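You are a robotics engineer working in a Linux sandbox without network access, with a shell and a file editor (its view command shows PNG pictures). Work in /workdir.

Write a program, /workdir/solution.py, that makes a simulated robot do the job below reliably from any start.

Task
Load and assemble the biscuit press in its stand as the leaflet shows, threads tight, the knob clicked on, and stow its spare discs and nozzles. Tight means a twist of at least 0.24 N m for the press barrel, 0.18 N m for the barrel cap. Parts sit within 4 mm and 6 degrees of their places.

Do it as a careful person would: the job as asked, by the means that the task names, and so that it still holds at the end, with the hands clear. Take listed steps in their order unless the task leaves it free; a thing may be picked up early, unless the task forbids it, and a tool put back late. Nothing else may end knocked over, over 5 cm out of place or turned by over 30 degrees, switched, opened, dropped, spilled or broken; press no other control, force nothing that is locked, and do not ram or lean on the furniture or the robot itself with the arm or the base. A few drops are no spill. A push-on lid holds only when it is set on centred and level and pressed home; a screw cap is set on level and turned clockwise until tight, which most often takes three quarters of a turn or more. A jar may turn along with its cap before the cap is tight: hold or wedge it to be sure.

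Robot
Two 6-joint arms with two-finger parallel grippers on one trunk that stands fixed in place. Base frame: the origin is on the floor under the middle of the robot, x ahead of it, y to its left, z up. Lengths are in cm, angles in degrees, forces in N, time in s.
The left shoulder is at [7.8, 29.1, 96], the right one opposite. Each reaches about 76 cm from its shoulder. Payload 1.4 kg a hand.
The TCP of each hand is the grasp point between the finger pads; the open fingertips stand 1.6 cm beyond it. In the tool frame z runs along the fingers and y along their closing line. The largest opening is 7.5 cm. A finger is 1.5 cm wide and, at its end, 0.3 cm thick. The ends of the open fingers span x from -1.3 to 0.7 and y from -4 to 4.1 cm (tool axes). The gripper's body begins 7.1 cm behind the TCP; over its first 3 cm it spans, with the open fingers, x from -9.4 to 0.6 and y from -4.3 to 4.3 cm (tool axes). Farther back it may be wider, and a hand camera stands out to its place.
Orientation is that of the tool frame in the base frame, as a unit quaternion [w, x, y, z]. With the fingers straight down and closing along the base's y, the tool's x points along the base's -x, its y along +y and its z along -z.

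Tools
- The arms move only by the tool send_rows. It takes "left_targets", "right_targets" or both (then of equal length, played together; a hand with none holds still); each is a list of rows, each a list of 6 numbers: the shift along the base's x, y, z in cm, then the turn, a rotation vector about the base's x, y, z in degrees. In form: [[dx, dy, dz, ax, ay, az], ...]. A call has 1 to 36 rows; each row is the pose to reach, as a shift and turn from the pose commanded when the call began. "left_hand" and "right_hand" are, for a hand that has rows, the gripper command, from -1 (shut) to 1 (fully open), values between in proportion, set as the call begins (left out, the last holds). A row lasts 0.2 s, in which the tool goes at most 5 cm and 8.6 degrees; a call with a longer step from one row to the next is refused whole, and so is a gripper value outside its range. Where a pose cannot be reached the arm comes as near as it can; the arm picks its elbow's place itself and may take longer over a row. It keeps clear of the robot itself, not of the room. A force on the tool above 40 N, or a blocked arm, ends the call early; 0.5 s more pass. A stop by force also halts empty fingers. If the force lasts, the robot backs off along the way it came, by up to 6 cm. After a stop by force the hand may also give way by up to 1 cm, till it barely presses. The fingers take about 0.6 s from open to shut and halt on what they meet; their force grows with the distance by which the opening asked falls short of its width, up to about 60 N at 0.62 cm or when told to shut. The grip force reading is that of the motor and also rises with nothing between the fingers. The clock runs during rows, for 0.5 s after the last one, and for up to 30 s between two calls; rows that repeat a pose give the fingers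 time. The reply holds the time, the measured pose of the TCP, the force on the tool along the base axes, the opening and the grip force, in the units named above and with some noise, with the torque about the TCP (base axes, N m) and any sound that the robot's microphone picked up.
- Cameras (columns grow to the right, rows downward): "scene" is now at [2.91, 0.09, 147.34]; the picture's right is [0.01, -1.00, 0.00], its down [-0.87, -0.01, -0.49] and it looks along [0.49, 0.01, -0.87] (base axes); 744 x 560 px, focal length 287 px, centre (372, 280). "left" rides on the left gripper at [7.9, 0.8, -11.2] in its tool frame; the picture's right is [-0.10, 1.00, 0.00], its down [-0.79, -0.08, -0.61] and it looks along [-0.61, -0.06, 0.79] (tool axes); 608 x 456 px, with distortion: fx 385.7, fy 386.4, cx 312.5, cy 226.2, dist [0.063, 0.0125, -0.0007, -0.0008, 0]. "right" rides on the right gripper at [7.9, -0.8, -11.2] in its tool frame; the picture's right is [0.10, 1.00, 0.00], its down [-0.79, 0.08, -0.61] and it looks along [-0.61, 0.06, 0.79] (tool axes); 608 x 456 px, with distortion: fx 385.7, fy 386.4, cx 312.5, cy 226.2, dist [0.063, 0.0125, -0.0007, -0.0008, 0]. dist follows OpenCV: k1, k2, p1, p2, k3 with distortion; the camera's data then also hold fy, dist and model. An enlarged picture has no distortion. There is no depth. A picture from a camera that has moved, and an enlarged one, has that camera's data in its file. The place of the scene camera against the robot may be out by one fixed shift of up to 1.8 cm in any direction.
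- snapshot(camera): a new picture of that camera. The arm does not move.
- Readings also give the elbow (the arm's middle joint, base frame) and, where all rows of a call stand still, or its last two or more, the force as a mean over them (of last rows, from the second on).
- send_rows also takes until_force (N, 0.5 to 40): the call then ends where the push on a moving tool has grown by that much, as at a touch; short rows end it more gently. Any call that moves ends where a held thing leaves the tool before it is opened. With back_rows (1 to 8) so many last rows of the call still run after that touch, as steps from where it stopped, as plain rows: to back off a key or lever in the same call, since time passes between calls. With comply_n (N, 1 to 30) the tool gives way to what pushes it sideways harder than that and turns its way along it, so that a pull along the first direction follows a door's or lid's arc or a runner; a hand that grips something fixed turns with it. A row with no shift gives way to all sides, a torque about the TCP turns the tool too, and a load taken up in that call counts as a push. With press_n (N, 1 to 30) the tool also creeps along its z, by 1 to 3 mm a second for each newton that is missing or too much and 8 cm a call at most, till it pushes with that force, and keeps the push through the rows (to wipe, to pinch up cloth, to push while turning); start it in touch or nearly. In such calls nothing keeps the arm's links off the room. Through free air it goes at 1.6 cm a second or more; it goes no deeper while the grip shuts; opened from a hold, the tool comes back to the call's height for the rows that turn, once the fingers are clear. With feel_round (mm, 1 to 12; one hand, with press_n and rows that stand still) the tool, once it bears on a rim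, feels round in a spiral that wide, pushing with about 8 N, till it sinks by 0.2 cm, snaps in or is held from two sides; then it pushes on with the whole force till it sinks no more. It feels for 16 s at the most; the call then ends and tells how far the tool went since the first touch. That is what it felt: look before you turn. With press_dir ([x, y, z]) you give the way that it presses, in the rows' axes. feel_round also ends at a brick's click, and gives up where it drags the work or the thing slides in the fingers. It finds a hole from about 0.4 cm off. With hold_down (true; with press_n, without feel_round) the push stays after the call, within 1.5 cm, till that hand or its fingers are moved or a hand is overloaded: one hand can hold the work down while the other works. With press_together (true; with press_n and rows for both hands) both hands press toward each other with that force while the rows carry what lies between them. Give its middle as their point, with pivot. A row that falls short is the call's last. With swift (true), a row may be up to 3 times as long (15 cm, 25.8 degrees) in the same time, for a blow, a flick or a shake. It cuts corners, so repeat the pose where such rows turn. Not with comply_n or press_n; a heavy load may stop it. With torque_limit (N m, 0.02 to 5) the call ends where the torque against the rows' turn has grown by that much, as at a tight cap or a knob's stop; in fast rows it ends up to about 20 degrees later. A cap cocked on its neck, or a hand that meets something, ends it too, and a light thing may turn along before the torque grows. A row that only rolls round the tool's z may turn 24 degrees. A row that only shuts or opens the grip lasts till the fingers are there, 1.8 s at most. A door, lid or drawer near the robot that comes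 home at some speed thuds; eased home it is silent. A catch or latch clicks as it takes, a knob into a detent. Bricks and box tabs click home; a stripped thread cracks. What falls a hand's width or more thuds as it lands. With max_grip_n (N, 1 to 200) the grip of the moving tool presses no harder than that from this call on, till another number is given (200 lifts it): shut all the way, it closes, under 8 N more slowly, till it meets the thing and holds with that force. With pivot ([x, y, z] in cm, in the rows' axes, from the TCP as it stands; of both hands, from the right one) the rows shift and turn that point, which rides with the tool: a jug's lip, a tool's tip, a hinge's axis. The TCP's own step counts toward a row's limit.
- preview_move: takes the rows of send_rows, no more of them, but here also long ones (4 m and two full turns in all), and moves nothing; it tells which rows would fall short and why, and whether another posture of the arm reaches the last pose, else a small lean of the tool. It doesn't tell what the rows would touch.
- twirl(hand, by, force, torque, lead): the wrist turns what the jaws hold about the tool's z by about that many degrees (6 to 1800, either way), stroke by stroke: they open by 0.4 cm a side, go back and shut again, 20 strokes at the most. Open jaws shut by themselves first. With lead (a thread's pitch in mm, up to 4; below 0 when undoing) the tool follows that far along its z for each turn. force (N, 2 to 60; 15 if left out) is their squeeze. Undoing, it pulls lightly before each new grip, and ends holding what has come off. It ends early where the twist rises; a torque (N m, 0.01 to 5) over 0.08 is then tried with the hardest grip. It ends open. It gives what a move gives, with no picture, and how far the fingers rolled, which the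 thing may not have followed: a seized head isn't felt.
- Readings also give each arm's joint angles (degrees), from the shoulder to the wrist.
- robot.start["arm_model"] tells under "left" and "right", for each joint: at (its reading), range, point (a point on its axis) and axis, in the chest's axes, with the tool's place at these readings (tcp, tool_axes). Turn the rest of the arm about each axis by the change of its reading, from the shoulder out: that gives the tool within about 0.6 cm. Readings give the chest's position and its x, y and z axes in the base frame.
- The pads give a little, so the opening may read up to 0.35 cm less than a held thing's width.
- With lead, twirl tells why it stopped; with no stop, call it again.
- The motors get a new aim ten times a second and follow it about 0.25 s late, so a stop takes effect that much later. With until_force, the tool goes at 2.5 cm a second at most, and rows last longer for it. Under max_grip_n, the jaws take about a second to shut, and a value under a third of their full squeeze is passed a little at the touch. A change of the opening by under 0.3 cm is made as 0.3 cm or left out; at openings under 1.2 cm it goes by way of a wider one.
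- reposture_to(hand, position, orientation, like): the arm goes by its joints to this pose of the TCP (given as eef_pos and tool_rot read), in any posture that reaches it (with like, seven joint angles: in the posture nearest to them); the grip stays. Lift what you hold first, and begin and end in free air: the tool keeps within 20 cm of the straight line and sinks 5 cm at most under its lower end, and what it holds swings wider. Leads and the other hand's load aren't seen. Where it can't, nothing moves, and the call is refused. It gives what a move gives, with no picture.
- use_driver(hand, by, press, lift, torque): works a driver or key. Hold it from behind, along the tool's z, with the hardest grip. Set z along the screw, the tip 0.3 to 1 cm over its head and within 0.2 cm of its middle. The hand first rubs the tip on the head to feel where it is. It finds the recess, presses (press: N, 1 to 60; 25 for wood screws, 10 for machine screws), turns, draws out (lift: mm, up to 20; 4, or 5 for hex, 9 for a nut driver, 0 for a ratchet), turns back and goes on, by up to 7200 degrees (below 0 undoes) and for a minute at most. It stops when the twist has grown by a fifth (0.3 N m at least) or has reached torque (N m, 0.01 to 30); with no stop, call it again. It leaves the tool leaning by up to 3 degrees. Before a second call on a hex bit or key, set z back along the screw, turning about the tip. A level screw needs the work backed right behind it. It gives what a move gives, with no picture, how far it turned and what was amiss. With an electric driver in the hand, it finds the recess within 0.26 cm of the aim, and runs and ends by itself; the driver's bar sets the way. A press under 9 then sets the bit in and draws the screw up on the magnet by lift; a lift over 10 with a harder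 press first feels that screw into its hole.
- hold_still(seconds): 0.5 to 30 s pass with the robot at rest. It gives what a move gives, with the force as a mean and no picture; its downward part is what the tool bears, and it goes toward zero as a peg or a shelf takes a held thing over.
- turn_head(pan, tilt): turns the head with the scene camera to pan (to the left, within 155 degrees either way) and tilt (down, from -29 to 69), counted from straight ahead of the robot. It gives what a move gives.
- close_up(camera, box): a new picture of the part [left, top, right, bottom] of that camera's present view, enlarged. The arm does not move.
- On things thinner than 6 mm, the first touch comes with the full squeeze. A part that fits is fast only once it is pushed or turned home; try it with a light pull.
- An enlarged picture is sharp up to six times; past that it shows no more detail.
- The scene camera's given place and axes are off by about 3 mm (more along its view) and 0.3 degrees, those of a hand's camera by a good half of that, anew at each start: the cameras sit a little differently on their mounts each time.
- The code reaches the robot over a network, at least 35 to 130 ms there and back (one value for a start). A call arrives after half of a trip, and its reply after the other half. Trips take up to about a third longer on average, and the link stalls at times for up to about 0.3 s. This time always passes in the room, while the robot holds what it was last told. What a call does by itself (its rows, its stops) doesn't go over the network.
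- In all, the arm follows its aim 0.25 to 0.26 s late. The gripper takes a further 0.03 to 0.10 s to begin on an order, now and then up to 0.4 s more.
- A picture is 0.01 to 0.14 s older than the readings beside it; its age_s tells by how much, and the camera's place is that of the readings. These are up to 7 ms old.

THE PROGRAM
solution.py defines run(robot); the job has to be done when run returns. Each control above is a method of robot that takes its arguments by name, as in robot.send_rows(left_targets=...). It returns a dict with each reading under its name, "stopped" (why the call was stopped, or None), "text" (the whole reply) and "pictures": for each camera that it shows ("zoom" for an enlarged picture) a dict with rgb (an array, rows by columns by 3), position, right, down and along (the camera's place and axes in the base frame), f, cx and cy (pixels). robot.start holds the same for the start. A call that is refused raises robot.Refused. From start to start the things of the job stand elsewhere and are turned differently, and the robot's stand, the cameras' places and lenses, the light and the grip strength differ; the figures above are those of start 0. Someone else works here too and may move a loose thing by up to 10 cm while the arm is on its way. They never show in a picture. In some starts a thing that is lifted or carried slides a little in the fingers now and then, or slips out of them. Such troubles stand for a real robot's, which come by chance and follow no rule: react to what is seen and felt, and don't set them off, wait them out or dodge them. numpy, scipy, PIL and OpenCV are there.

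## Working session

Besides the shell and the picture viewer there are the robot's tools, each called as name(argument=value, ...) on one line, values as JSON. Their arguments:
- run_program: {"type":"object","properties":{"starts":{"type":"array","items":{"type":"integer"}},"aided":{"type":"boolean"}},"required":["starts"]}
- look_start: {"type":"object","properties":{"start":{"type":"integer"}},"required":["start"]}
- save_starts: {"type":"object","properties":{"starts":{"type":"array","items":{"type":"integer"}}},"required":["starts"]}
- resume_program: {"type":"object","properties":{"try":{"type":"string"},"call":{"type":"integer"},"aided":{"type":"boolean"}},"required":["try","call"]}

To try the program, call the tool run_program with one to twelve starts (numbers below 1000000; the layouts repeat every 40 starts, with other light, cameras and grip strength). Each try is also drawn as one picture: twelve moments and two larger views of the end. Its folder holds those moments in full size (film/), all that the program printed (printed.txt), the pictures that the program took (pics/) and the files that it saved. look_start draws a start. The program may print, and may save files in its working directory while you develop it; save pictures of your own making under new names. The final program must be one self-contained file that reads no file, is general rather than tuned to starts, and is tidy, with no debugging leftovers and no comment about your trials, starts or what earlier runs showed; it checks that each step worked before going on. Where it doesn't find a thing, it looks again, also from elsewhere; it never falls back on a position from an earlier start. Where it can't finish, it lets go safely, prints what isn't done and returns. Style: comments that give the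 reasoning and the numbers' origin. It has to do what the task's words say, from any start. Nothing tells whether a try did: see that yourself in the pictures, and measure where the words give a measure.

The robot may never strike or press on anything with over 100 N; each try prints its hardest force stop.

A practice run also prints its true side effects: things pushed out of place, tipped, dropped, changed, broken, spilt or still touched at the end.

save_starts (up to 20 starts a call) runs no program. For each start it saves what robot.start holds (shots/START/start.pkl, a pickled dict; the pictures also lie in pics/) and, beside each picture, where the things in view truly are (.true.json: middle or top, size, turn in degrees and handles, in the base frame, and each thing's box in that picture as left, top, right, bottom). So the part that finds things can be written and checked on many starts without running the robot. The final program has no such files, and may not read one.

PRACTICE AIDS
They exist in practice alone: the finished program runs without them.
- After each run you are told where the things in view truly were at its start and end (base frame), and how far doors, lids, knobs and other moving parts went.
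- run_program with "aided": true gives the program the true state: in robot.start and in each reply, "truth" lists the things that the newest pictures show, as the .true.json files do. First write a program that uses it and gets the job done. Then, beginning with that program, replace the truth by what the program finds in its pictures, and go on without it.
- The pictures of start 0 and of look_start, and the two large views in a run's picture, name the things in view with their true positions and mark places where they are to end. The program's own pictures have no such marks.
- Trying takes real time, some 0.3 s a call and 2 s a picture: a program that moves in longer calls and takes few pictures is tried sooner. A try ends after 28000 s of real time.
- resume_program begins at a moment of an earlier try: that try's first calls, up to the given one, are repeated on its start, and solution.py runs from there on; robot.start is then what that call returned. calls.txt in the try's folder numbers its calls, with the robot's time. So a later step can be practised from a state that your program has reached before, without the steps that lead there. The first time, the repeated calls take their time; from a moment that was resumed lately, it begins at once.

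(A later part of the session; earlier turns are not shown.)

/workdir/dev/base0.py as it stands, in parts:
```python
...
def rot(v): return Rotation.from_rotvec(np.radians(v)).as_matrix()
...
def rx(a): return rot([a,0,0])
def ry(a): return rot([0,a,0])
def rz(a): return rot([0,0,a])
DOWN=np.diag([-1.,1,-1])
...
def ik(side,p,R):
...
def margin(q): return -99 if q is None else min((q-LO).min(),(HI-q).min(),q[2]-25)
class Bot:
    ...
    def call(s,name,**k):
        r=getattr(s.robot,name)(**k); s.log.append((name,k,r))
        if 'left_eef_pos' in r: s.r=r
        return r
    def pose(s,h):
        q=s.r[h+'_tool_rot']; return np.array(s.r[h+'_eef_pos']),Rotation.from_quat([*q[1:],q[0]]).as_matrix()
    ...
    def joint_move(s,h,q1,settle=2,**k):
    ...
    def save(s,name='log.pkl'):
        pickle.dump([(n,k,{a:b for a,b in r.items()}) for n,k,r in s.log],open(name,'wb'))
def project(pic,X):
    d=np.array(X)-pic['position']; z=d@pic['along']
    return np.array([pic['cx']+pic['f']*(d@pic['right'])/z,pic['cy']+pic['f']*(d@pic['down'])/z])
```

```bash
cd /workdir; cat > dev/mont.py <<'EOF'
import sys,cv2,numpy as np,glob
def mont(files,cols,w,out='/workdir/view/m.png'):
    ims=[]
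    for f in files:
        im=cv2.imread(f) if isinstance(f,str) else np.ascontiguousarray(f[...,::-1])
        im=cv2.resize(im,(w,w*3//4),interpolation=cv2.INTER_AREA)
        if isinstance(f,str): cv2.putText(im,f.split('/')[-1][:-4],(3,12),0,0.45,(0,255,255),1)
        ims.append(im)
    while len(ims)%cols: ims.append(np.zeros_like(ims[0]))
    cv2.imwrite(out,np.vstack([np.hstack(ims[i:i+cols]) for i in range(0,len(ims),cols)]))
if __name__=='__main__':
    d=glob.glob(f'/workdir/runs/{int(sys.argv[1]):03d}_*')[0]
    fs=[sorted(glob.glob(f'{d}/pics/{int(n):03d}_*.png'))[-1] for n in sys.argv[4:]]
    mont(fs,int(sys.argv[2]),int(sys.argv[3]))
EOF
head -c 2200 runs/005_start9/printed.txt; ls runs/005_start9/pics/*.png | xargs -n1 basename | tr '\n' ' '; python3 dev/mont.py 5 3 520 17 20 23 26 29 32 38 44 47
```

```text
/workdir/runs/005_start9 ['.link', 'solution.py', 'printed.txt', 'pics'] True 2
<class 'list'> [{'name': 'press stand', 'centre': [44.6, -1.9, 74.9], 'size': [21.0, 9.5, 3.8], 'yaw': -80.0, 'tilt': 0, 'foot_top_z': [73.0, 76.8]}, {'name': 'six-sided end ring', 'centre': [29.5, 21.8, 73.8], 'size': [5.6, 6.5, 1.6], 'yaw': 70.0, 'tilt': 0, 'foot_top_z': [73.0, 74.6]}]
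16 left press stand 0 0 [-1.56  0.12  0.67] [ 1.07 -1.58  1.37  2.01 -0.3   1.24]
19 left press stand -45 0 [ 1.12 -0.5   0.07] [-0.21  1.24 -2.52 -0.32 -0.2  -0.44]
22 left press stand 45 0 [-0.07  0.47 -1.64] [-0.66  1.43  1.59 -1.92 -0.9  -1.49]
skip left press stand 0 -15 [38.58 57.05 51.91 86.04 90.26 -0.96]
25 left press stand 0 18 [-0.42 -0.4   0.43] [ 0.31 -0.08 -1.11  1.78 -0.95  1.2 ]
28 left press barrel 0 5 [ 1.07 -0.68  0.36] [ 0.11 -0.7  -0.45 -1.86 -1.24 -0.16]
31 left press barrel 50 5 [-0.78  0.33  0.2 ] [-0.76 -2.05  2.25 -0.68 -1.93 -1.24]
STOP None ["left hand out of reach, approached as far as the arm can: row 5 (row 5: the arm would meet the robot's body; short by 0.7 cm and 1.0 degrees)"]
34 left barrel cap 0 5 [ 5.23 -4.29  0.96] [14.94 11.56 -9.76 -1.61  3.07 24.42]
37 left barrel cap 50 5 [-0.04 -0.02  0.48] [-1.32 -2.1   0.58 -0.4  -1.88 -3.56]
40 left plunger knob 0 5 [-1.33  1.18 -0.41] [ 1.37 -2.13  3.66 -0.43  2.44  2.87]
43 left plunger knob 50 5 [ 0.43 -1.04  0.21] [ 0.53  0.35 -1.19 -1.3   0.34 -1.37]
46 left plunger 0 5 [-0.07  0.28 -0.96] [ 0.62  2.49 -0.48 -0.12  2.53  1.98]
49 left plunger 50 5 [ 0.02 -0.26  0.91] [ 0.62 -3.3   2.26 -2.35  0.27 -0.92]
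STOP None ["left hand out of reach, approached as far as the arm can: row 7 (row 7: the arm would meet the robot's body; short by 3.0 cm and 8.0 degrees)"]
52 left six-sided end ring 0 5 [ 5.58 -2.49  2.04] [  2.06  13.67 -13.49  -0.29   3.99  18.89]
STOP None ["left hand out of reach, approached as far as the arm can: row 4 (row 4: the arm would meet the robot's body; short by 1.1 cm and 4.0 degrees)"]
55 left six-sided end ring 50 5 [0.79 2.75 0.37] [ -7.52  -0.84  -0.19   0.74  -1.2  -20.23]
STOP None ["left hand out of reach, approached as far as the arm can: row 6 (row 6: the arm would meet the robot's body; sh000_left.png 000_right.png 000_scene.png 005_scene.png 006_zoom.png 007_zoom.png 008_zoom.png 009_zoom.png 010_zoom.png 011_zoom.png 012_zoom.png 013_zoom.png 014_zoom.png 016_left.png 018_zoom.png 020_left.png 021_zoom.png 024_left.png 025_zoom.png 027_left.png 028_zoom.png 031_left.png 032_zoom.png 034_left.png 035_zoom.png 037_left.png 038_zoom.png 041_left.png 042_zoom.png 044_left.png 045_zoom.png 048_left.png 049_zoom.png 051_left.png 052_zoom.png 055_left.png 056_zoom.png 058_left.png 059_zoom.png 061_left.png 062_zoom.png 065_left.png 066_zoom.png 068_left.png 069_zoom.png 073_right.png 074_zoom.png 076_right.png 077_zoom.png 080_right.png 081_zoom.png 083_right.png 084_zoom.png 086_right.png 087_zoom.png Traceback (most recent call last):
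  File "/workdir/dev/mont.py", line 13, in <module>
    fs=[sorted(glob.glob(f'{d}/pics/{int(n):03d}_*.png'))[-1] for n in sys.argv[4:]]
        ~~~~~~~~~~~~~~~~~~~~~~~~~~~~~~~~~~~~~~~~~~~~~~~~~^^^^
IndexError: list index out of range
```

View /workdir/view/m.png

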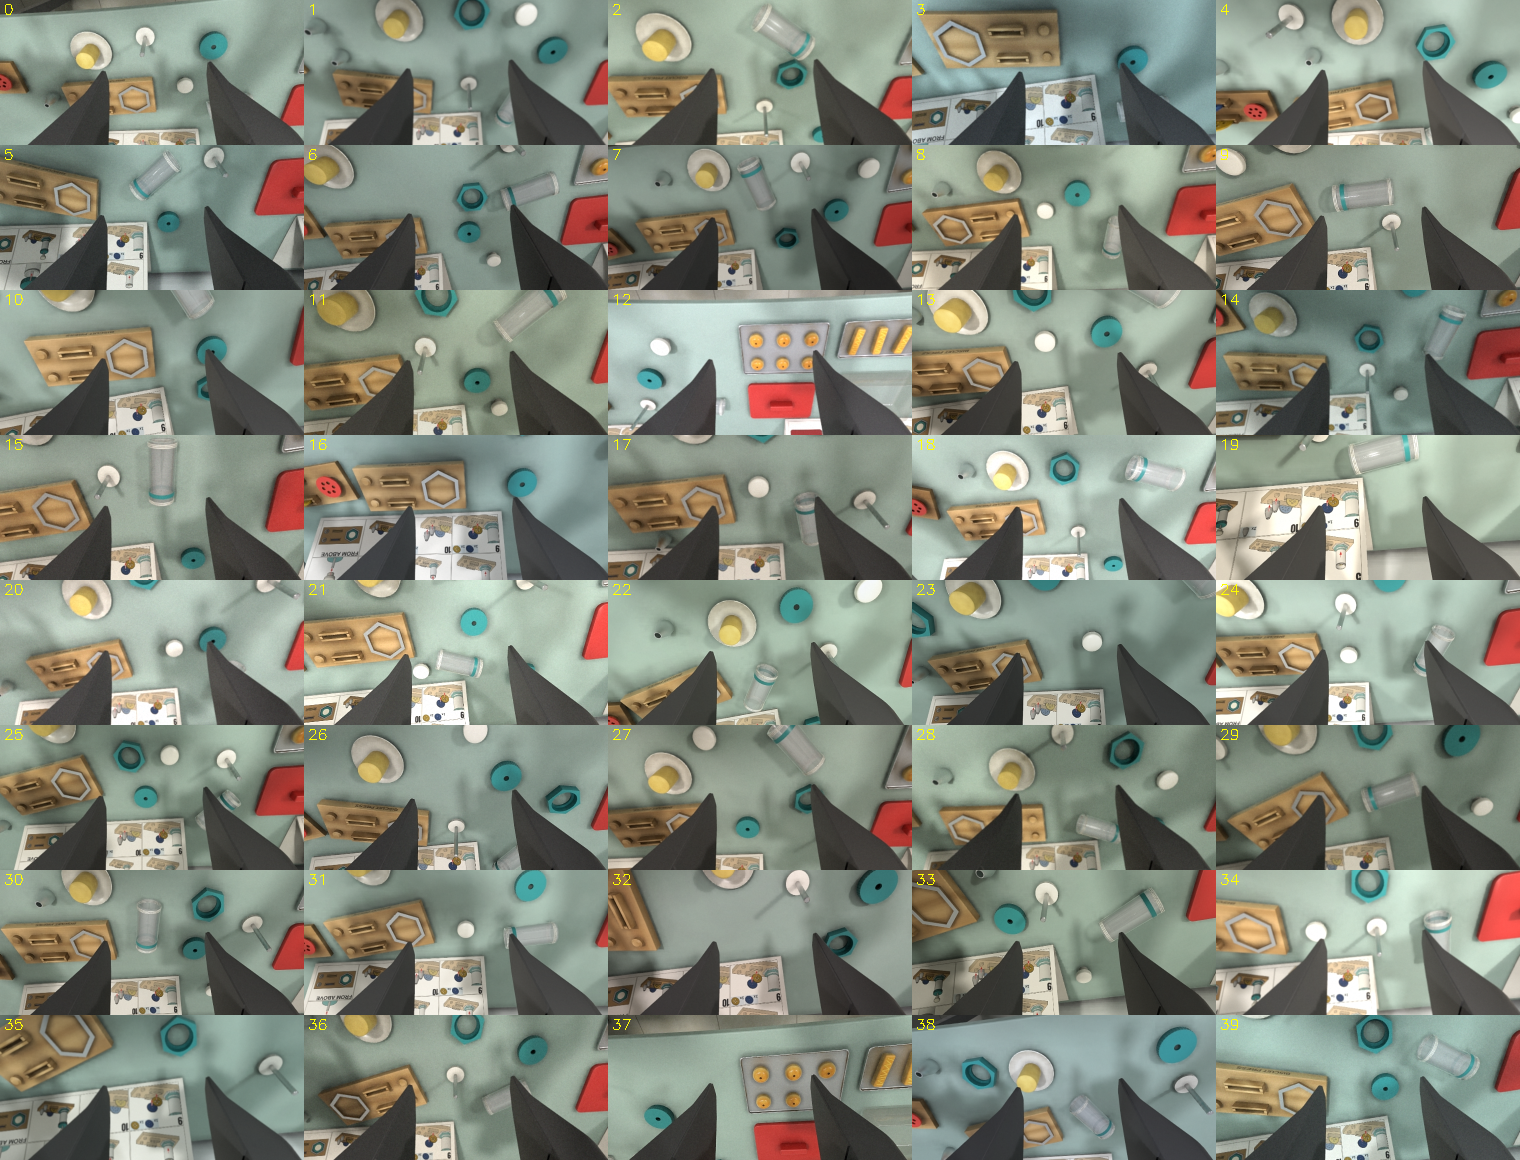

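```bash
cd /workdir; python3 dev/mont.py 5 3 520 18 21 25 28 32 35 42 45 52
```

```text
(no output)
```

View /workdir/view/m.png

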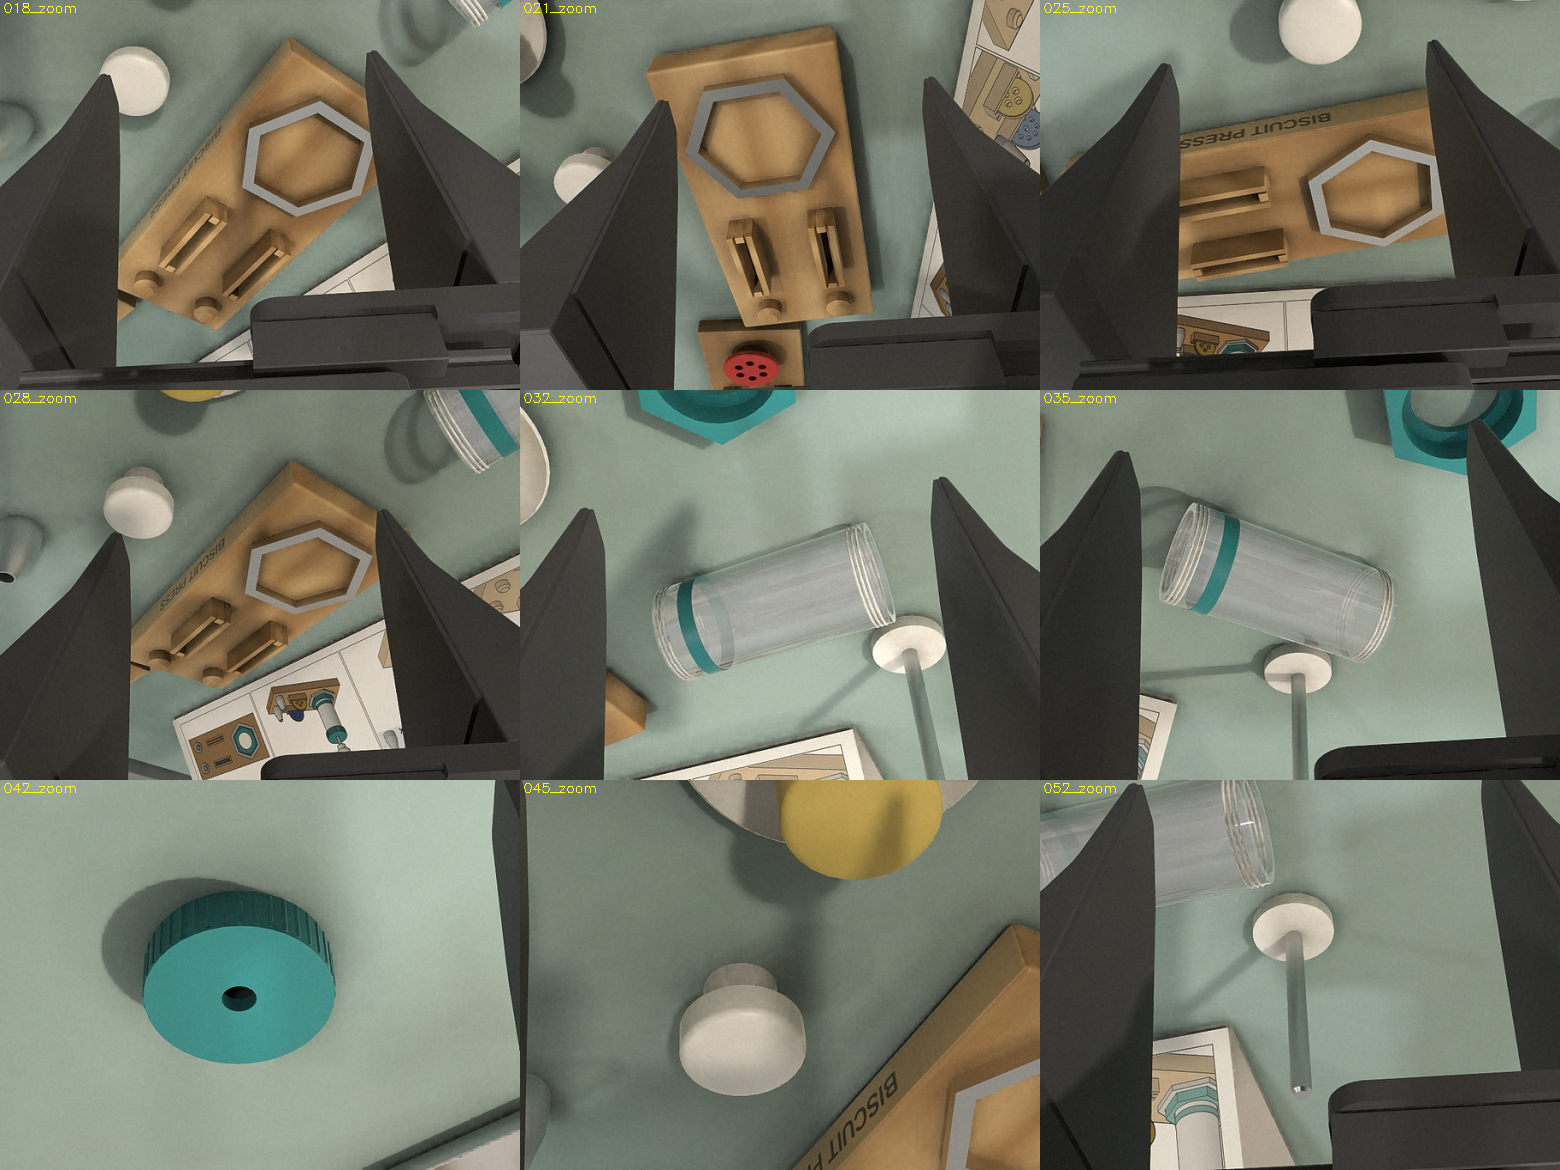

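```bash
cd /workdir; python3 dev/mont.py 5 3 420 59 62 66 8 11 14 74 77 84
python3 - <<'EOF'
import json,numpy as np
np.set_printoptions(precision=2,suppress=True)
j=json.load(open('/workdir/runs/004_start0/pics/010_zoom.json'))
from scipy.spatial.transform import Rotation as Ro
def bp(u,v,z):
    d=np.array(j['along'])+np.array(j['right'])*(u-j['cx'])/j['f']+np.array(j['down'])*(v-j['cy'])/j['f']
    P=j['position']+d*(z-j['position'][2])/d[2]
    return Ro.from_euler('z',89,degrees=True).apply(P-[49.5,3.1,73])
for n,z,pts in [('top',75,[(44,178),(557,177),(572,385),(20,385)]),('bot',73,[(24,408),(570,407)]),('hexo',75.8,[(156,182),(241,224),(239,315),(144,364),(54,317),(64,225)]),('hexi',75.8,[(155,198),(223,232),(221,307),(145,346),(73,309),(79,233)]),
 ('slot',76.8,[(293,187),(430,187),(431,219),(292,219),(291,292),(432,292),(433,327),(290,327),(305,305),(420,305),(420,317)]),('slotb',75,[(294,239),(430,239),(292,348),(432,348)]),('peg',76.2,[(507,211),(513,317)])]:
    print(n,[bp(u,v,z)[:2] for u,v in pts])
EOF
```

```text
top [array([-11.01,   3.93]), array([10.07,  3.64]), array([10.  , -5.76]), array([-11.07,  -5.42])]
bot [array([-11.17,  -5.34]), array([10.06, -5.63])]
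hexo [array([-6.3 ,  3.14]), array([-2.79,  1.1 ]), array([-2.75, -3.  ]), array([-6.3 , -5.04]), array([-9.89, -2.97]), array([-9.86,  1.16])]
hexi [array([-6.3 ,  2.37]), array([-3.5 ,  0.74]), array([-3.46, -2.64]), array([-6.3 , -4.28]), array([-9.19, -2.64]), array([-9.23,  0.78])]
slot [array([-0.7 ,  2.15]), array([4.78, 2.07]), array([4.77, 0.58]), array([-0.71,  0.66]), array([-0.71, -2.61]), array([ 4.72, -2.7 ]), array([ 4.71, -4.21]), array([-0.72, -4.12]), array([-0.16, -3.18]), array([ 4.24, -3.25]), array([ 4.22, -3.77])]
slotb [array([-0.7 ,  0.86]), array([4.77, 0.78]), array([-0.71, -4.01]), array([ 4.7, -4.1])]
peg [array([7.84, 1.28]), array([ 7.82, -3.49])]
```

View /workdir/view/m.png

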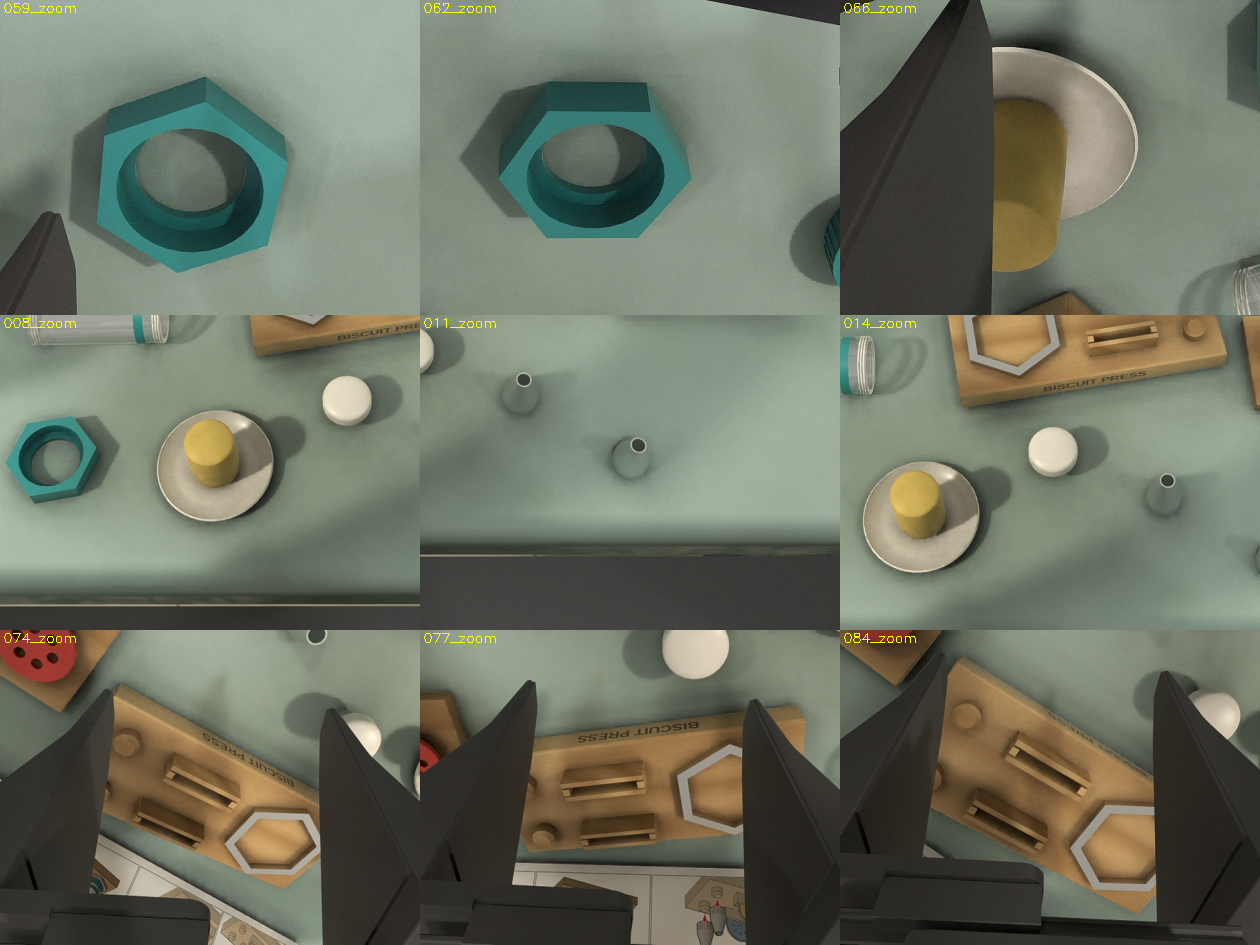

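```bash
cd /workdir; cat > dev/exp2.py <<'EOF'
def look_pose(h,T,dist,az,tilt,side=0,d=(-0.8,0,0.6)):
    R=rz(az)@ry(-tilt)@rx(side)@DOWN
    c=np.array([7.9,0.8 if h=='left' else -0.8,-11.2]); d=np.array(d)+[0,-0.06 if h=='left' else 0.06,0]
    return np.array(T)-R@(c+d*dist),R
def run(robot):
    b=Bot(robot); rng=np.random.default_rng(1)
    T={}
    for t in robot.start['truth']: T.setdefault(t['name'],[]).append(t)
    park=np.array([-45,0,95,80,90,0.])
    b.joint_move('left',park); b.joint_move('right',park)
    b.call('turn_head',pan=0,tilt=58)
    r=b.call('snapshot',camera='scene'); pic=r['pictures']['scene']
    u,v=project(pic,T['press stand'][0]['centre']); b.call('close_up',camera='scene',box=[u-62,v-46.7,u+62,v+46.7])
    for h in ('left','right'):
        C=np.array(T['press stand'][0]['centre']); az0=np.degrees(np.arctan2(C[1]-(30 if h=='left' else -30),C[0]-6))
        n=0
        while n<16:
            p,R=look_pose(h,C+[*rng.uniform(-3,3,2),0],rng.uniform(22,36),az0+rng.uniform(-100,100),rng.uniform(-10,30),rng.uniform(-20,20),d=(-0.7,0,0.71))
            q=ik(h,p,R)
            if margin(q)<4 or p[2]<87 or q[2]>125 or p[0]>C[0]+3: continue
            n+=1
            b.joint_move(h,q,settle=4)
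            r=b.call('snapshot',camera=h)
        b.joint_move(h,park)
    h='right'
    for n,k in (('drying block',0),('piping nozzle',0),('piping nozzle',1)):
        C=np.array(T[n][k]['centre']); az0=np.degrees(np.arctan2(C[1]+30,C[0]-6))
        for daz,tilt,dist in [(0,5,22),(-60,5,22),(60,5,22),(30,30,22)]:
            p,R=look_pose(h,C,dist,az0+daz,tilt); p[2]=max(p[2],83)
            q=ik(h,p,R)
            if margin(q)<2 or q[2]>128: continue
            b.joint_move(h,q,settle=4)
            r=b.call('snapshot',camera=h); pic=r['pictures'][h]
            u,v=project(pic,C); w=170 if n=='drying block' else 90
            u=np.clip(u,w,608-w);v=np.clip(v,w*.75,456-w*.75)
            b.call('close_up',camera=h,box=[u-w,v-w*.75,u+w,v+w*.75])
    b.joint_move(h,park)
    # fingers at several openings
    for g in (1,0.3,-0.3,-1):
        b.call('send_rows',left_targets=[[0]*6]*4,right_targets=[[0]*6]*4,left_hand=g,right_hand=g)
        print('open',g,b.r['left_opening'],b.r['left_finger_force'])
        b.call('snapshot',camera='left');b.call('snapshot',camera='right')
    b.call('send_rows',left_targets=[[0]*6]*4,right_targets=[[0]*6]*4,left_hand=0,right_hand=1)
    # the left gripper seen by the scene camera
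    for R in (rz(0)@ry(-30)@DOWN, rz(0)@ry(-30)@rz(-90)@DOWN):
        p=np.array([40,8,100.]);q=ik('left',p,R);print(q)
        b.joint_move('left',q,settle=4); r=b.call('snapshot',camera='scene'); pic=r['pictures']['scene']
        u,v=project(pic,p+R@[-2,0,-6]); b.call('close_up',camera='scene',box=[u-100,v-75,u+100,v+75])
    # small steps
    b.joint_move('left',ik('left',np.array([42,10,88.]),rz(-30)@ry(-10)@DOWN),settle=4)
    np.set_printoptions(precision=2)
    for i in range(4):
        b.call('hold_still',seconds=0.5);print('hold',b.pose('left')[0],b.q('left'))
    for ax in range(3):
        for sgn in (1,-1):
            for i in range(6):
                d=[0]*6;d[ax]=0.1*sgn; p0=b.pose('left')[0]
                b.call('send_rows',left_targets=[d]*2);print(ax,sgn,b.pose('left')[0]-p0,b.q('left'),b.r['left_contact_force'])
    b.save()
EOF
cat dev/base0.py dev/exp2.py > solution.py
```

```text
(no output)
```

run_program(starts=[9], aided=true)

```text
start 9: the program ran to its end; ended at 204 s after 151 calls; force stops 0; side effects: none; picture: runs/006_start9/film.png
truly, at the start (base frame, cm): press stand middle [44.6, -1.9, 74.9], turned -80.0 degrees; six-sided end ring middle [29.5, 21.8, 73.8], turned 70.0 degrees; pattern disc middle [42.0, -18.1, 75.4], turned -87.0 degrees; pattern disc middle [44.4, -25.3, 76.4], turned -87.0 degrees; pattern disc middle [40.1, -25.5, 76.4], turned -87.0 degrees; chilled dough roll middle [29.1, 10.0, 75.9], turned 93.0 degrees; plunger middle [47.8, 24.3, 77.6], turned 13.0 degrees; piping nozzle middle [30.6, -7.6, 74.9], turned -70.0 degrees; piping nozzle middle [25.8, -15.2, 74.9], turned 140.0 degrees; press barrel middle [40.6, 19.6, 75.3], turned 91.0 degrees; barrel cap middle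 [31.3, 34.1, 73.7], turned 106.0 degrees; plunger knob middle [33.6, 0.5, 74.4], turned -49.0 degrees; saucer middle [29.1, 10.0, 73.6], turned 93.0 degrees; drying block middle [42.2, -21.9, 74.4], turned -87.0 degrees; pineapple biscuit middle [33.2, 48.6, 74.5], turned 170.0 degrees; pineapple biscuit middle [27.3, 48.6, 74.5], turned -70.0 degrees
truly, at the end (base frame, cm): press stand middle [44.6, -1.9, 74.9], turned -80.0 degrees; six-sided end ring middle [29.5, 21.8, 73.8], turned 70.0 degrees; pattern disc middle [42.0, -18.1, 75.4], turned -87.0 degrees; pattern disc middle [44.4, -25.3, 76.4], turned -87.0 degrees; pattern disc middle [40.1, -25.5, 76.4], turned -87.0 degrees; chilled dough roll middle [29.1, 10.0, 75.9], turned 93.0 degrees; plunger middle [47.8, 24.3, 77.6], turned 13.0 degrees; piping nozzle middle [30.6, -7.6, 74.9], turned -70.0 degrees; piping nozzle middle [25.8, -15.2, 74.9], turned 140.0 degrees; press barrel middle [40.6, 19.6, 75.3], turned 91.0 degrees; barrel cap middle [31.3, 34.1, 73.7], turned 106.0 degrees; plunger knob middle [33.6, 0.5, 74.4], turned -49.0 degrees; saucer middle [29.1, 10.0, 73.6], turned 93.0 degrees; leaflet middle [63.8, -1.4, 86.3], turned -89.0 degrees; drying block middle [42.2, -21.9, 74.4], turned -87.0 degrees; pineapple biscuit middle [33.2, 48.6, 74.5], turned 170.0 degrees
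2.2] [-3.9, 2.7, -1.1]
0 1 [0.17 0.05 0.02] [29.8 35.4 80.9 53.3 91.3 -2.2] [-3.9, 2.2, -0.7]
0 1 [0.02 0.04 0.  ] [29.7 35.4 80.9 53.3 91.3 -2.2] [-5.1, 2.3, -1.2]
0 1 [0.12 0.05 0.  ] [29.5 35.6 80.5 53.4 91.3 -2.3] [-5.5, 1.8, -0.2]
0 1 [0.1  0.04 0.02] [29.4 35.7 80.2 53.6 91.2 -2.3] [-4.8, 2.5, -1.0]
0 -1 [ 0.   -0.01  0.01] [29.4 35.8 80.1 53.6 91.2 -2.3] [-3.7, 1.4, -0.4]
0 -1 [ 0.02 -0.01  0.01] [29.4 35.8 80.1 53.6 91.2 -2.2] [-3.0, 1.8, 0.1]
0 -1 [ 0.   -0.01  0.  ] [29.4 35.8 80.1 53.6 91.2 -2.2] [-2.5, 0.9, 0.1]
0 -1 [ 0.   -0.01  0.  ] [29.4 35.8 80.1 53.6 91.2 -2.2] [-1.5, 1.0, -0.3]
0 -1 [0.   0.   0.01] [29.4 35.8 80.1 53.6 91.2 -2.2] [-0.3, 0.3, 0.3]
0 -1 [-0.01  0.   -0.01] [29.5 35.8 80.1 53.7 91.2 -2.2] [1.3, -1.4, 1.7]
1 1 [0.   0.02 0.  ] [29.4 35.8 80.1 53.7 91.2 -2.2] [0.7, -0.2, 1.4]
1 1 [-0.01  0.01 -0.01] [29.4 35.8 80.1 53.7 91.2 -2.2] [1.3, -0.9, 0.3]
1 1 [-0.1   0.08 -0.07] [29.4 35.8 80.3 53.7 91.2 -2.2] [1.4, -1.2, -0.1]
1 1 [-0.03  0.03 -0.04] [29.4 35.8 80.4 53.7 91.2 -2.3] [1.1, -1.7, -0.1]
1 1 [-0.12  0.06 -0.14] [29.4 35.8 80.7 53.7 91.2 -2.3] [2.2, -1.3, 0.8]
1 1 [-0.09  0.09 -0.1 ] [29.3 35.8 81.  53.7 91.2 -2.3] [1.1, -1.3, 0.4]
1 -1 [-0.01  0.01 -0.01] [29.3 35.8 81.  53.7 91.2 -2.3] [1.4, -1.8, 0.8]
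1 -1 [-0.01  0.   -0.01] [29.3 35.8 81.  53.7 91.2 -2.2] [1.5, -1.0, 1.1]
1 -1 [-0.01  0.   -0.01] [29.3 35.8 81.  53.7 91.2 -2.2] [0.5, 0.1, 0.9]
1 -1 [-0.01 -0.01  0.  ] [29.4 35.8 81.  53.7 91.2 -2.2] [-0.5, -0.1, 0.4]
1 -1 [-0.01 -0.02 -0.01] [29.4 35.8 81.  53.7 91.2 -2.2] [-0.7, 1.2, -0.3]
1 -1 [-0.06 -0.11  0.02] [29.5 35.8 81.  53.7 91.2 -2.2] [-0.3, 0.5, -0.3]
2 1 [0.01 0.02 0.01] [29.5 35.8 81.  53.7 91.2 -2.2] [-0.9, 0.7, 0.2]
2 1 [0.   0.01 0.01] [29.5 35.8 81.  53.7 91.2 -2.2] [-1.1, 0.7, -0.6]
2 1 [0.   0.   0.01] [29.5 35.8 81.  53.7 91.2 -2.2] [-0.8, 0.3, -1.0]
2 1 [ 0.06  0.08 -0.03] [29.4 35.8 81.  53.7 91.2 -2.2] [-1.0, 0.9, -2.0]
2 1 [-0.01  0.    0.  ] [29.4 35.8 80.9 53.8 91.2 -2.2] [-1.8, 1.2, -1.6]
2 1 [-0.09  0.02  0.04] [29.4 35.8 80.9 54.  91.2 -2.2] [-1.7, 0.3, -2.1]
2 -1 [0.01 0.01 0.  ] [29.4 35.8 80.9 54.  91.2 -2.2] [-1.2, 0.5, -0.9]
2 -1 [-0.01 -0.05  0.  ] [29.5 35.8 80.9 54.  91.2 -2.2] [-1.4, 1.2, -0.3]
2 -1 [0.03 0.01 0.  ] [29.4 35.8 80.9 53.9 91.2 -2.2] [-0.7, 1.2, 0.6]
2 -1 [0. 0. 0.] [29.4 35.8 80.9 53.9 91.2 -2.2] [-2.2, 0.8, -1.0]
2 -1 [ 0.01  0.01 -0.01] [29.4 35.8 80.9 53.9 91.1 -2.2] [-0.8, 1.2, 0.5]
2 -1 [-0.01 -0.03  0.01] [29.5 35.8 80.9 53.9 91.1 -2.2] [-0.4, -0.3, 0.7]
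```

```bash
cd /workdir; ls -la --time-style=full-iso runs/006_start9 | head; grep -E "STOP|open|hold" runs/006_start9/printed.txt; cat > dev/an1.py <<'EOF'
import sys;sys.path.insert(0,'/workdir/dev')
from base0 import *
L=pickle.load(open('/workdir/runs/006_start9/log.pkl','rb'))
np.set_printoptions(precision=1,suppress=True,linewidth=200)
def pose(r,h):
    q=r[h+'_tool_rot']; return np.array(r[h+'_eef_pos']),Rotation.from_quat([*q[1:],q[0]]).as_matrix()
for h in ['left']:
    p,R=pose(L[0][2],h); qp=ik(h,p,R)
    for i,(n,k,r) in enumerate(L[:45]):
        if n=='send_rows' and h+'_targets' in k:
            d=np.array(k[h+'_targets'][-1]); p=p+d[:3];R=rot(d[3:])@R
            qc=ik(h,p,R);q=np.delete(r[h+'_joint angles'],2)
            print(i,qc,'mv',qc-qp,'err',q-qc,r[h+'_contact_force'],r[h+'_moment']);qp=qc
print([ (i,list(r['pictures'])) for i,(n,k,r) in enumerate(L) if r.get('pictures')][-32:])
EOF
python3 dev/an1.py; ls runs/006_start9/pics/*zoom.png | xargs -n1 basename | tr '\n' ' '
```

```text
total 52564
drwxr-xr-x 4 agent agent     4096 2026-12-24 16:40:52.447119750 +0000 .
drwxr-xr-x 6 agent agent     4096 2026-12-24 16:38:15.755113141 +0000 ..
-rw-r--r-- 1 agent agent     3097 1970-01-01 00:00:00.000000000 +0000 calls.txt
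drwxr-xr-x 2 agent agent     4096 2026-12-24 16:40:52.391119748 +0000 film
-rw-r--r-- 1 agent agent  1189987 1970-01-01 00:00:00.000000000 +0000 film.png
-rw-r--r-- 1 agent agent 52598318 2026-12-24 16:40:41.035119269 +0000 log.pkl
drwxr-xr-x 2 agent agent     4096 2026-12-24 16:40:16.285211715 +0000 pics
-rw-r--r-- 1 agent agent     3005 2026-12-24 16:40:40.932309984 +0000 printed.txt
-rw-r--r-- 1 agent agent     6082 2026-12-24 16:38:15.759071288 +0000 solution.py
open 1 7.5 0.0
open 0.3 4.9 0.1
open -0.3 2.6 0.0
open -1 0.0 39.1
hold [42.39  9.61 87.53] [30.  35.1 81.5 53.1 91.4 -2.2]
hold [42.41  9.61 87.53] [30.  35.1 81.5 53.1 91.4 -2.2]
hold [42.42  9.61 87.54] [30.  35.1 81.5 53.1 91.4 -2.2]
hold [42.42  9.61 87.54] [30.  35.2 81.5 53.1 91.4 -2.2]
1 [-45.    0.1  94.9  80.1  90.   -0.1] mv [-61.5 -13.7  -0.3  10.2  -1.1 -16.1] err [ 0.8  1.  -0.7 -1.1  1.   1.3] [3.0, 1.6, 0.4] [0.05, -0.03, 0.04]
6 [42.9 45.1 59.9 71.9 86.2 95. ] mv [ 87.9  45.  -35.   -8.2  -3.8  95. ] err [-0.1 -1.3  0.4  1.6  1.  -1.4] [-3.2, 1.6, -0.4] [0.06, -0.01, -0.01]
7 [ 51.6  49.8  56.1  71.3  85.9 104.4] mv [ 8.7  4.7 -3.8 -0.6 -0.3  9.4] err [ 0.3 -1.8  2.5  0.3  0.9 -0.8] [-3.9, 4.1, -1.2] [0.07, 0.04, -0.05]
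9 [ 37.8  25.2  96.5  54.   96.8 -28.4] mv [ -13.8  -24.6   40.4  -17.3   10.9 -132.8] err [ 0.4  1.8 -1.   1.4 -0.9  0.9] [2.6, -2.6, 0.1] [-0.01, 0.13, 0.02]
11 [42.3 32.  82.9 58.7 81.9 59.7] mv [  4.5   6.8 -13.5   4.8 -14.8  88.1] err [-0.2 -1.6  1.5 -1.4  1.3 -0.5] [-2.3, 3.2, -0.7] [0.0, -0.1, -0.02]
13 [42.2 34.9 81.6 64.8 83.3 26.4] mv [ -0.1   3.   -1.3   6.1   1.4 -33.3] err [-0.1 -1.4  1.3 -1.3 -0.2  1. ] [-2.6, 3.2, -0.8] [-0.04, -0.02, 0.03]
15 [55.  43.7 69.1 62.5 93.2 89.8] mv [ 12.8   8.8 -12.5  -2.3   9.9  63.4] err [-0.2 -1.   0.5  0.7 -1.2 -0.8] [-2.9, 3.8, -1.4] [-0.01, 0.1, -0.01]
17 [46.7 41.4 69.  73.6 87.5 61.8] mv [ -8.2  -2.4  -0.1  11.1  -5.7 -28. ] err [ 0.3  1.   1.1 -2.3  1.1  1. ] [2.2, -1.6, 0.3] [-0.01, -0.07, 0.02]
19 [ 28.6  24.2  96.6  52.4  92.  -51.2] mv [ -18.1  -17.2   27.6  -21.2    4.5 -113. ] err [ 0.4  1.7 -0.6  1.4 -1.   0.9] [3.6, -2.1, -0.5] [0.0, 0.1, 0.04]
21 [ 44.7  32.6  78.3  76.9 101.5   7.2] mv [ 16.    8.4 -18.2  24.5   9.5  58.4] err [-0.2 -2.1  1.9 -1.5 -1.  -0.8] [-1.9, 3.5, -0.8] [-0.11, 0.0, -0.05]
23 [ 33.6  37.7  77.3  63.9 102.6 -39.9] mv [-11.    5.1  -1.  -13.    1.1 -47.1] err [ 0.5 -1.4  1.4  1.1 -0.8  1.1] [-4.1, 2.3, -0.5] [0.02, 0.06, -0.01]
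25 [ 42.4  33.5  88.9  56.  104.8 -19.4] mv [ 8.8 -4.2 11.6 -7.9  2.1 20.4] err [ 0.3  1.9 -0.2  1.  -1.2 -0.4] [3.0, -2.5, 0.2] [0.0, 0.09, -0.02]
27 [51.9 20.3 99.1 43.1 83.9 99. ] mv [  9.4 -13.2  10.2 -12.9 -20.9 118.5] err [-0.5  2.  -1.2  1.7  1.  -0.9] [3.8, -3.2, -0.2] [0.09, 0.01, 0.0]
29 [ 37.6  34.5  81.   58.3 101.6 -68.6] mv [ -14.3   14.1  -18.1   15.2   17.8 -167.6] err [ 0.5 -1.6  1.8 -1.5 -1.4  2.7] [-3.3, 2.2, -0.4] [-0.11, 0.03, 0.03]
30 [ 37.6  34.5  81.   58.3 101.6 -68.6] mv [0. 0. 0. 0. 0. 0.] err [ 0.5 -1.6  1.7 -1.4 -1.1  1. ] [-4.6, 2.6, -0.6] [-0.07, 0.01, 0.02]
32 [51.4 43.6 67.9 73.8 87.2 54.1] mv [ 13.8   9.1 -13.1  15.5 -14.4 122.7] err [-0.3 -1.6  1.4 -1.3  1.4 -0.8] [-2.3, 4.1, -1.2] [-0.01, -0.05, -0.02]
34 [ 29.7  35.8  79.9  59.2  95.6 -60. ] mv [ -21.7   -7.8   12.   -14.5    8.4 -114.1] err [ 0.2  2.5 -1.5  1.6 -1.   0.9] [4.4, -2.4, 0.4] [-0.02, 0.06, 0.02]
36 [53.  44.5 63.9 67.9 85.8 89.9] mv [ 23.3   8.7 -16.    8.7  -9.8 149.9] err [-0.5 -1.9  1.9 -1.3  1.1 -0.8] [-3.0, 4.9, -1.4] [-0.04, -0.11, 0.0]
38 [35.2 25.8 98.8 55.6 71.7 35.4] mv [-17.8 -18.8  34.9 -12.4 -14.1 -54.5] err [-0.1  1.9 -1.1  1.6  1.3  0.7] [3.3, -2.0, -0.7] [0.12, 0.03, 0.04]
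40 [-45.6  -1.4  94.7  80.6  87.5  -2. ] mv [-80.8 -27.2  -4.1  25.1  15.8 -37.5] err [ 0.1  1.   0.8 -1.2 -1.   0.6] [0.4, 0.4, -1.6] [0.02, -0.08, 0.01]
[(54, ['right']), (56, ['right']), (58, ['right']), (60, ['right']), (62, ['right']), (64, ['right']), (67, ['right']), (69, ['right']), (71, ['right']), (73, ['right']), (76, ['right']), (77, ['zoom']), (79, ['right']), (80, ['zoom']), (82, ['right']), (83, ['zoom']), (85, ['right']), (86, ['zoom']), (88, ['right']), (89, ['zoom']), (93, ['left']), (94, ['right']), (96, ['left']), (97, ['right']), (99, ['left']), (100, ['right']), (102, ['left']), (103, ['right']), (106, ['scene']), (107, ['zoom']), (109, ['scene']), (110, ['zoom'])]
006_zoom.png 095_zoom.png 098_zoom.png 102_zoom.png 106_zoom.png 109_zoom.png 129_zoom.png 132_zoom.png 
```

```bash
cd /workdir; python3 dev/mont.py 6 3 500 95 98 102 106 109 129 132 116 122 2>&1 | tail -1; ls runs/006_start9/pics/1[1-3]*.png | xargs -n1 basename | tr '\n' ' '
```

```text
IndexError: list index out of range
114_left.png 115_right.png 117_left.png 118_right.png 120_left.png 121_right.png 123_left.png 124_right.png 128_scene.png 129_zoom.png 131_scene.png 132_zoom.png 
```

```bash
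cd /workdir; python3 dev/mont.py 6 3 500 95 98 102 106 109 129 132 117 123
```

```text
(no output)
```

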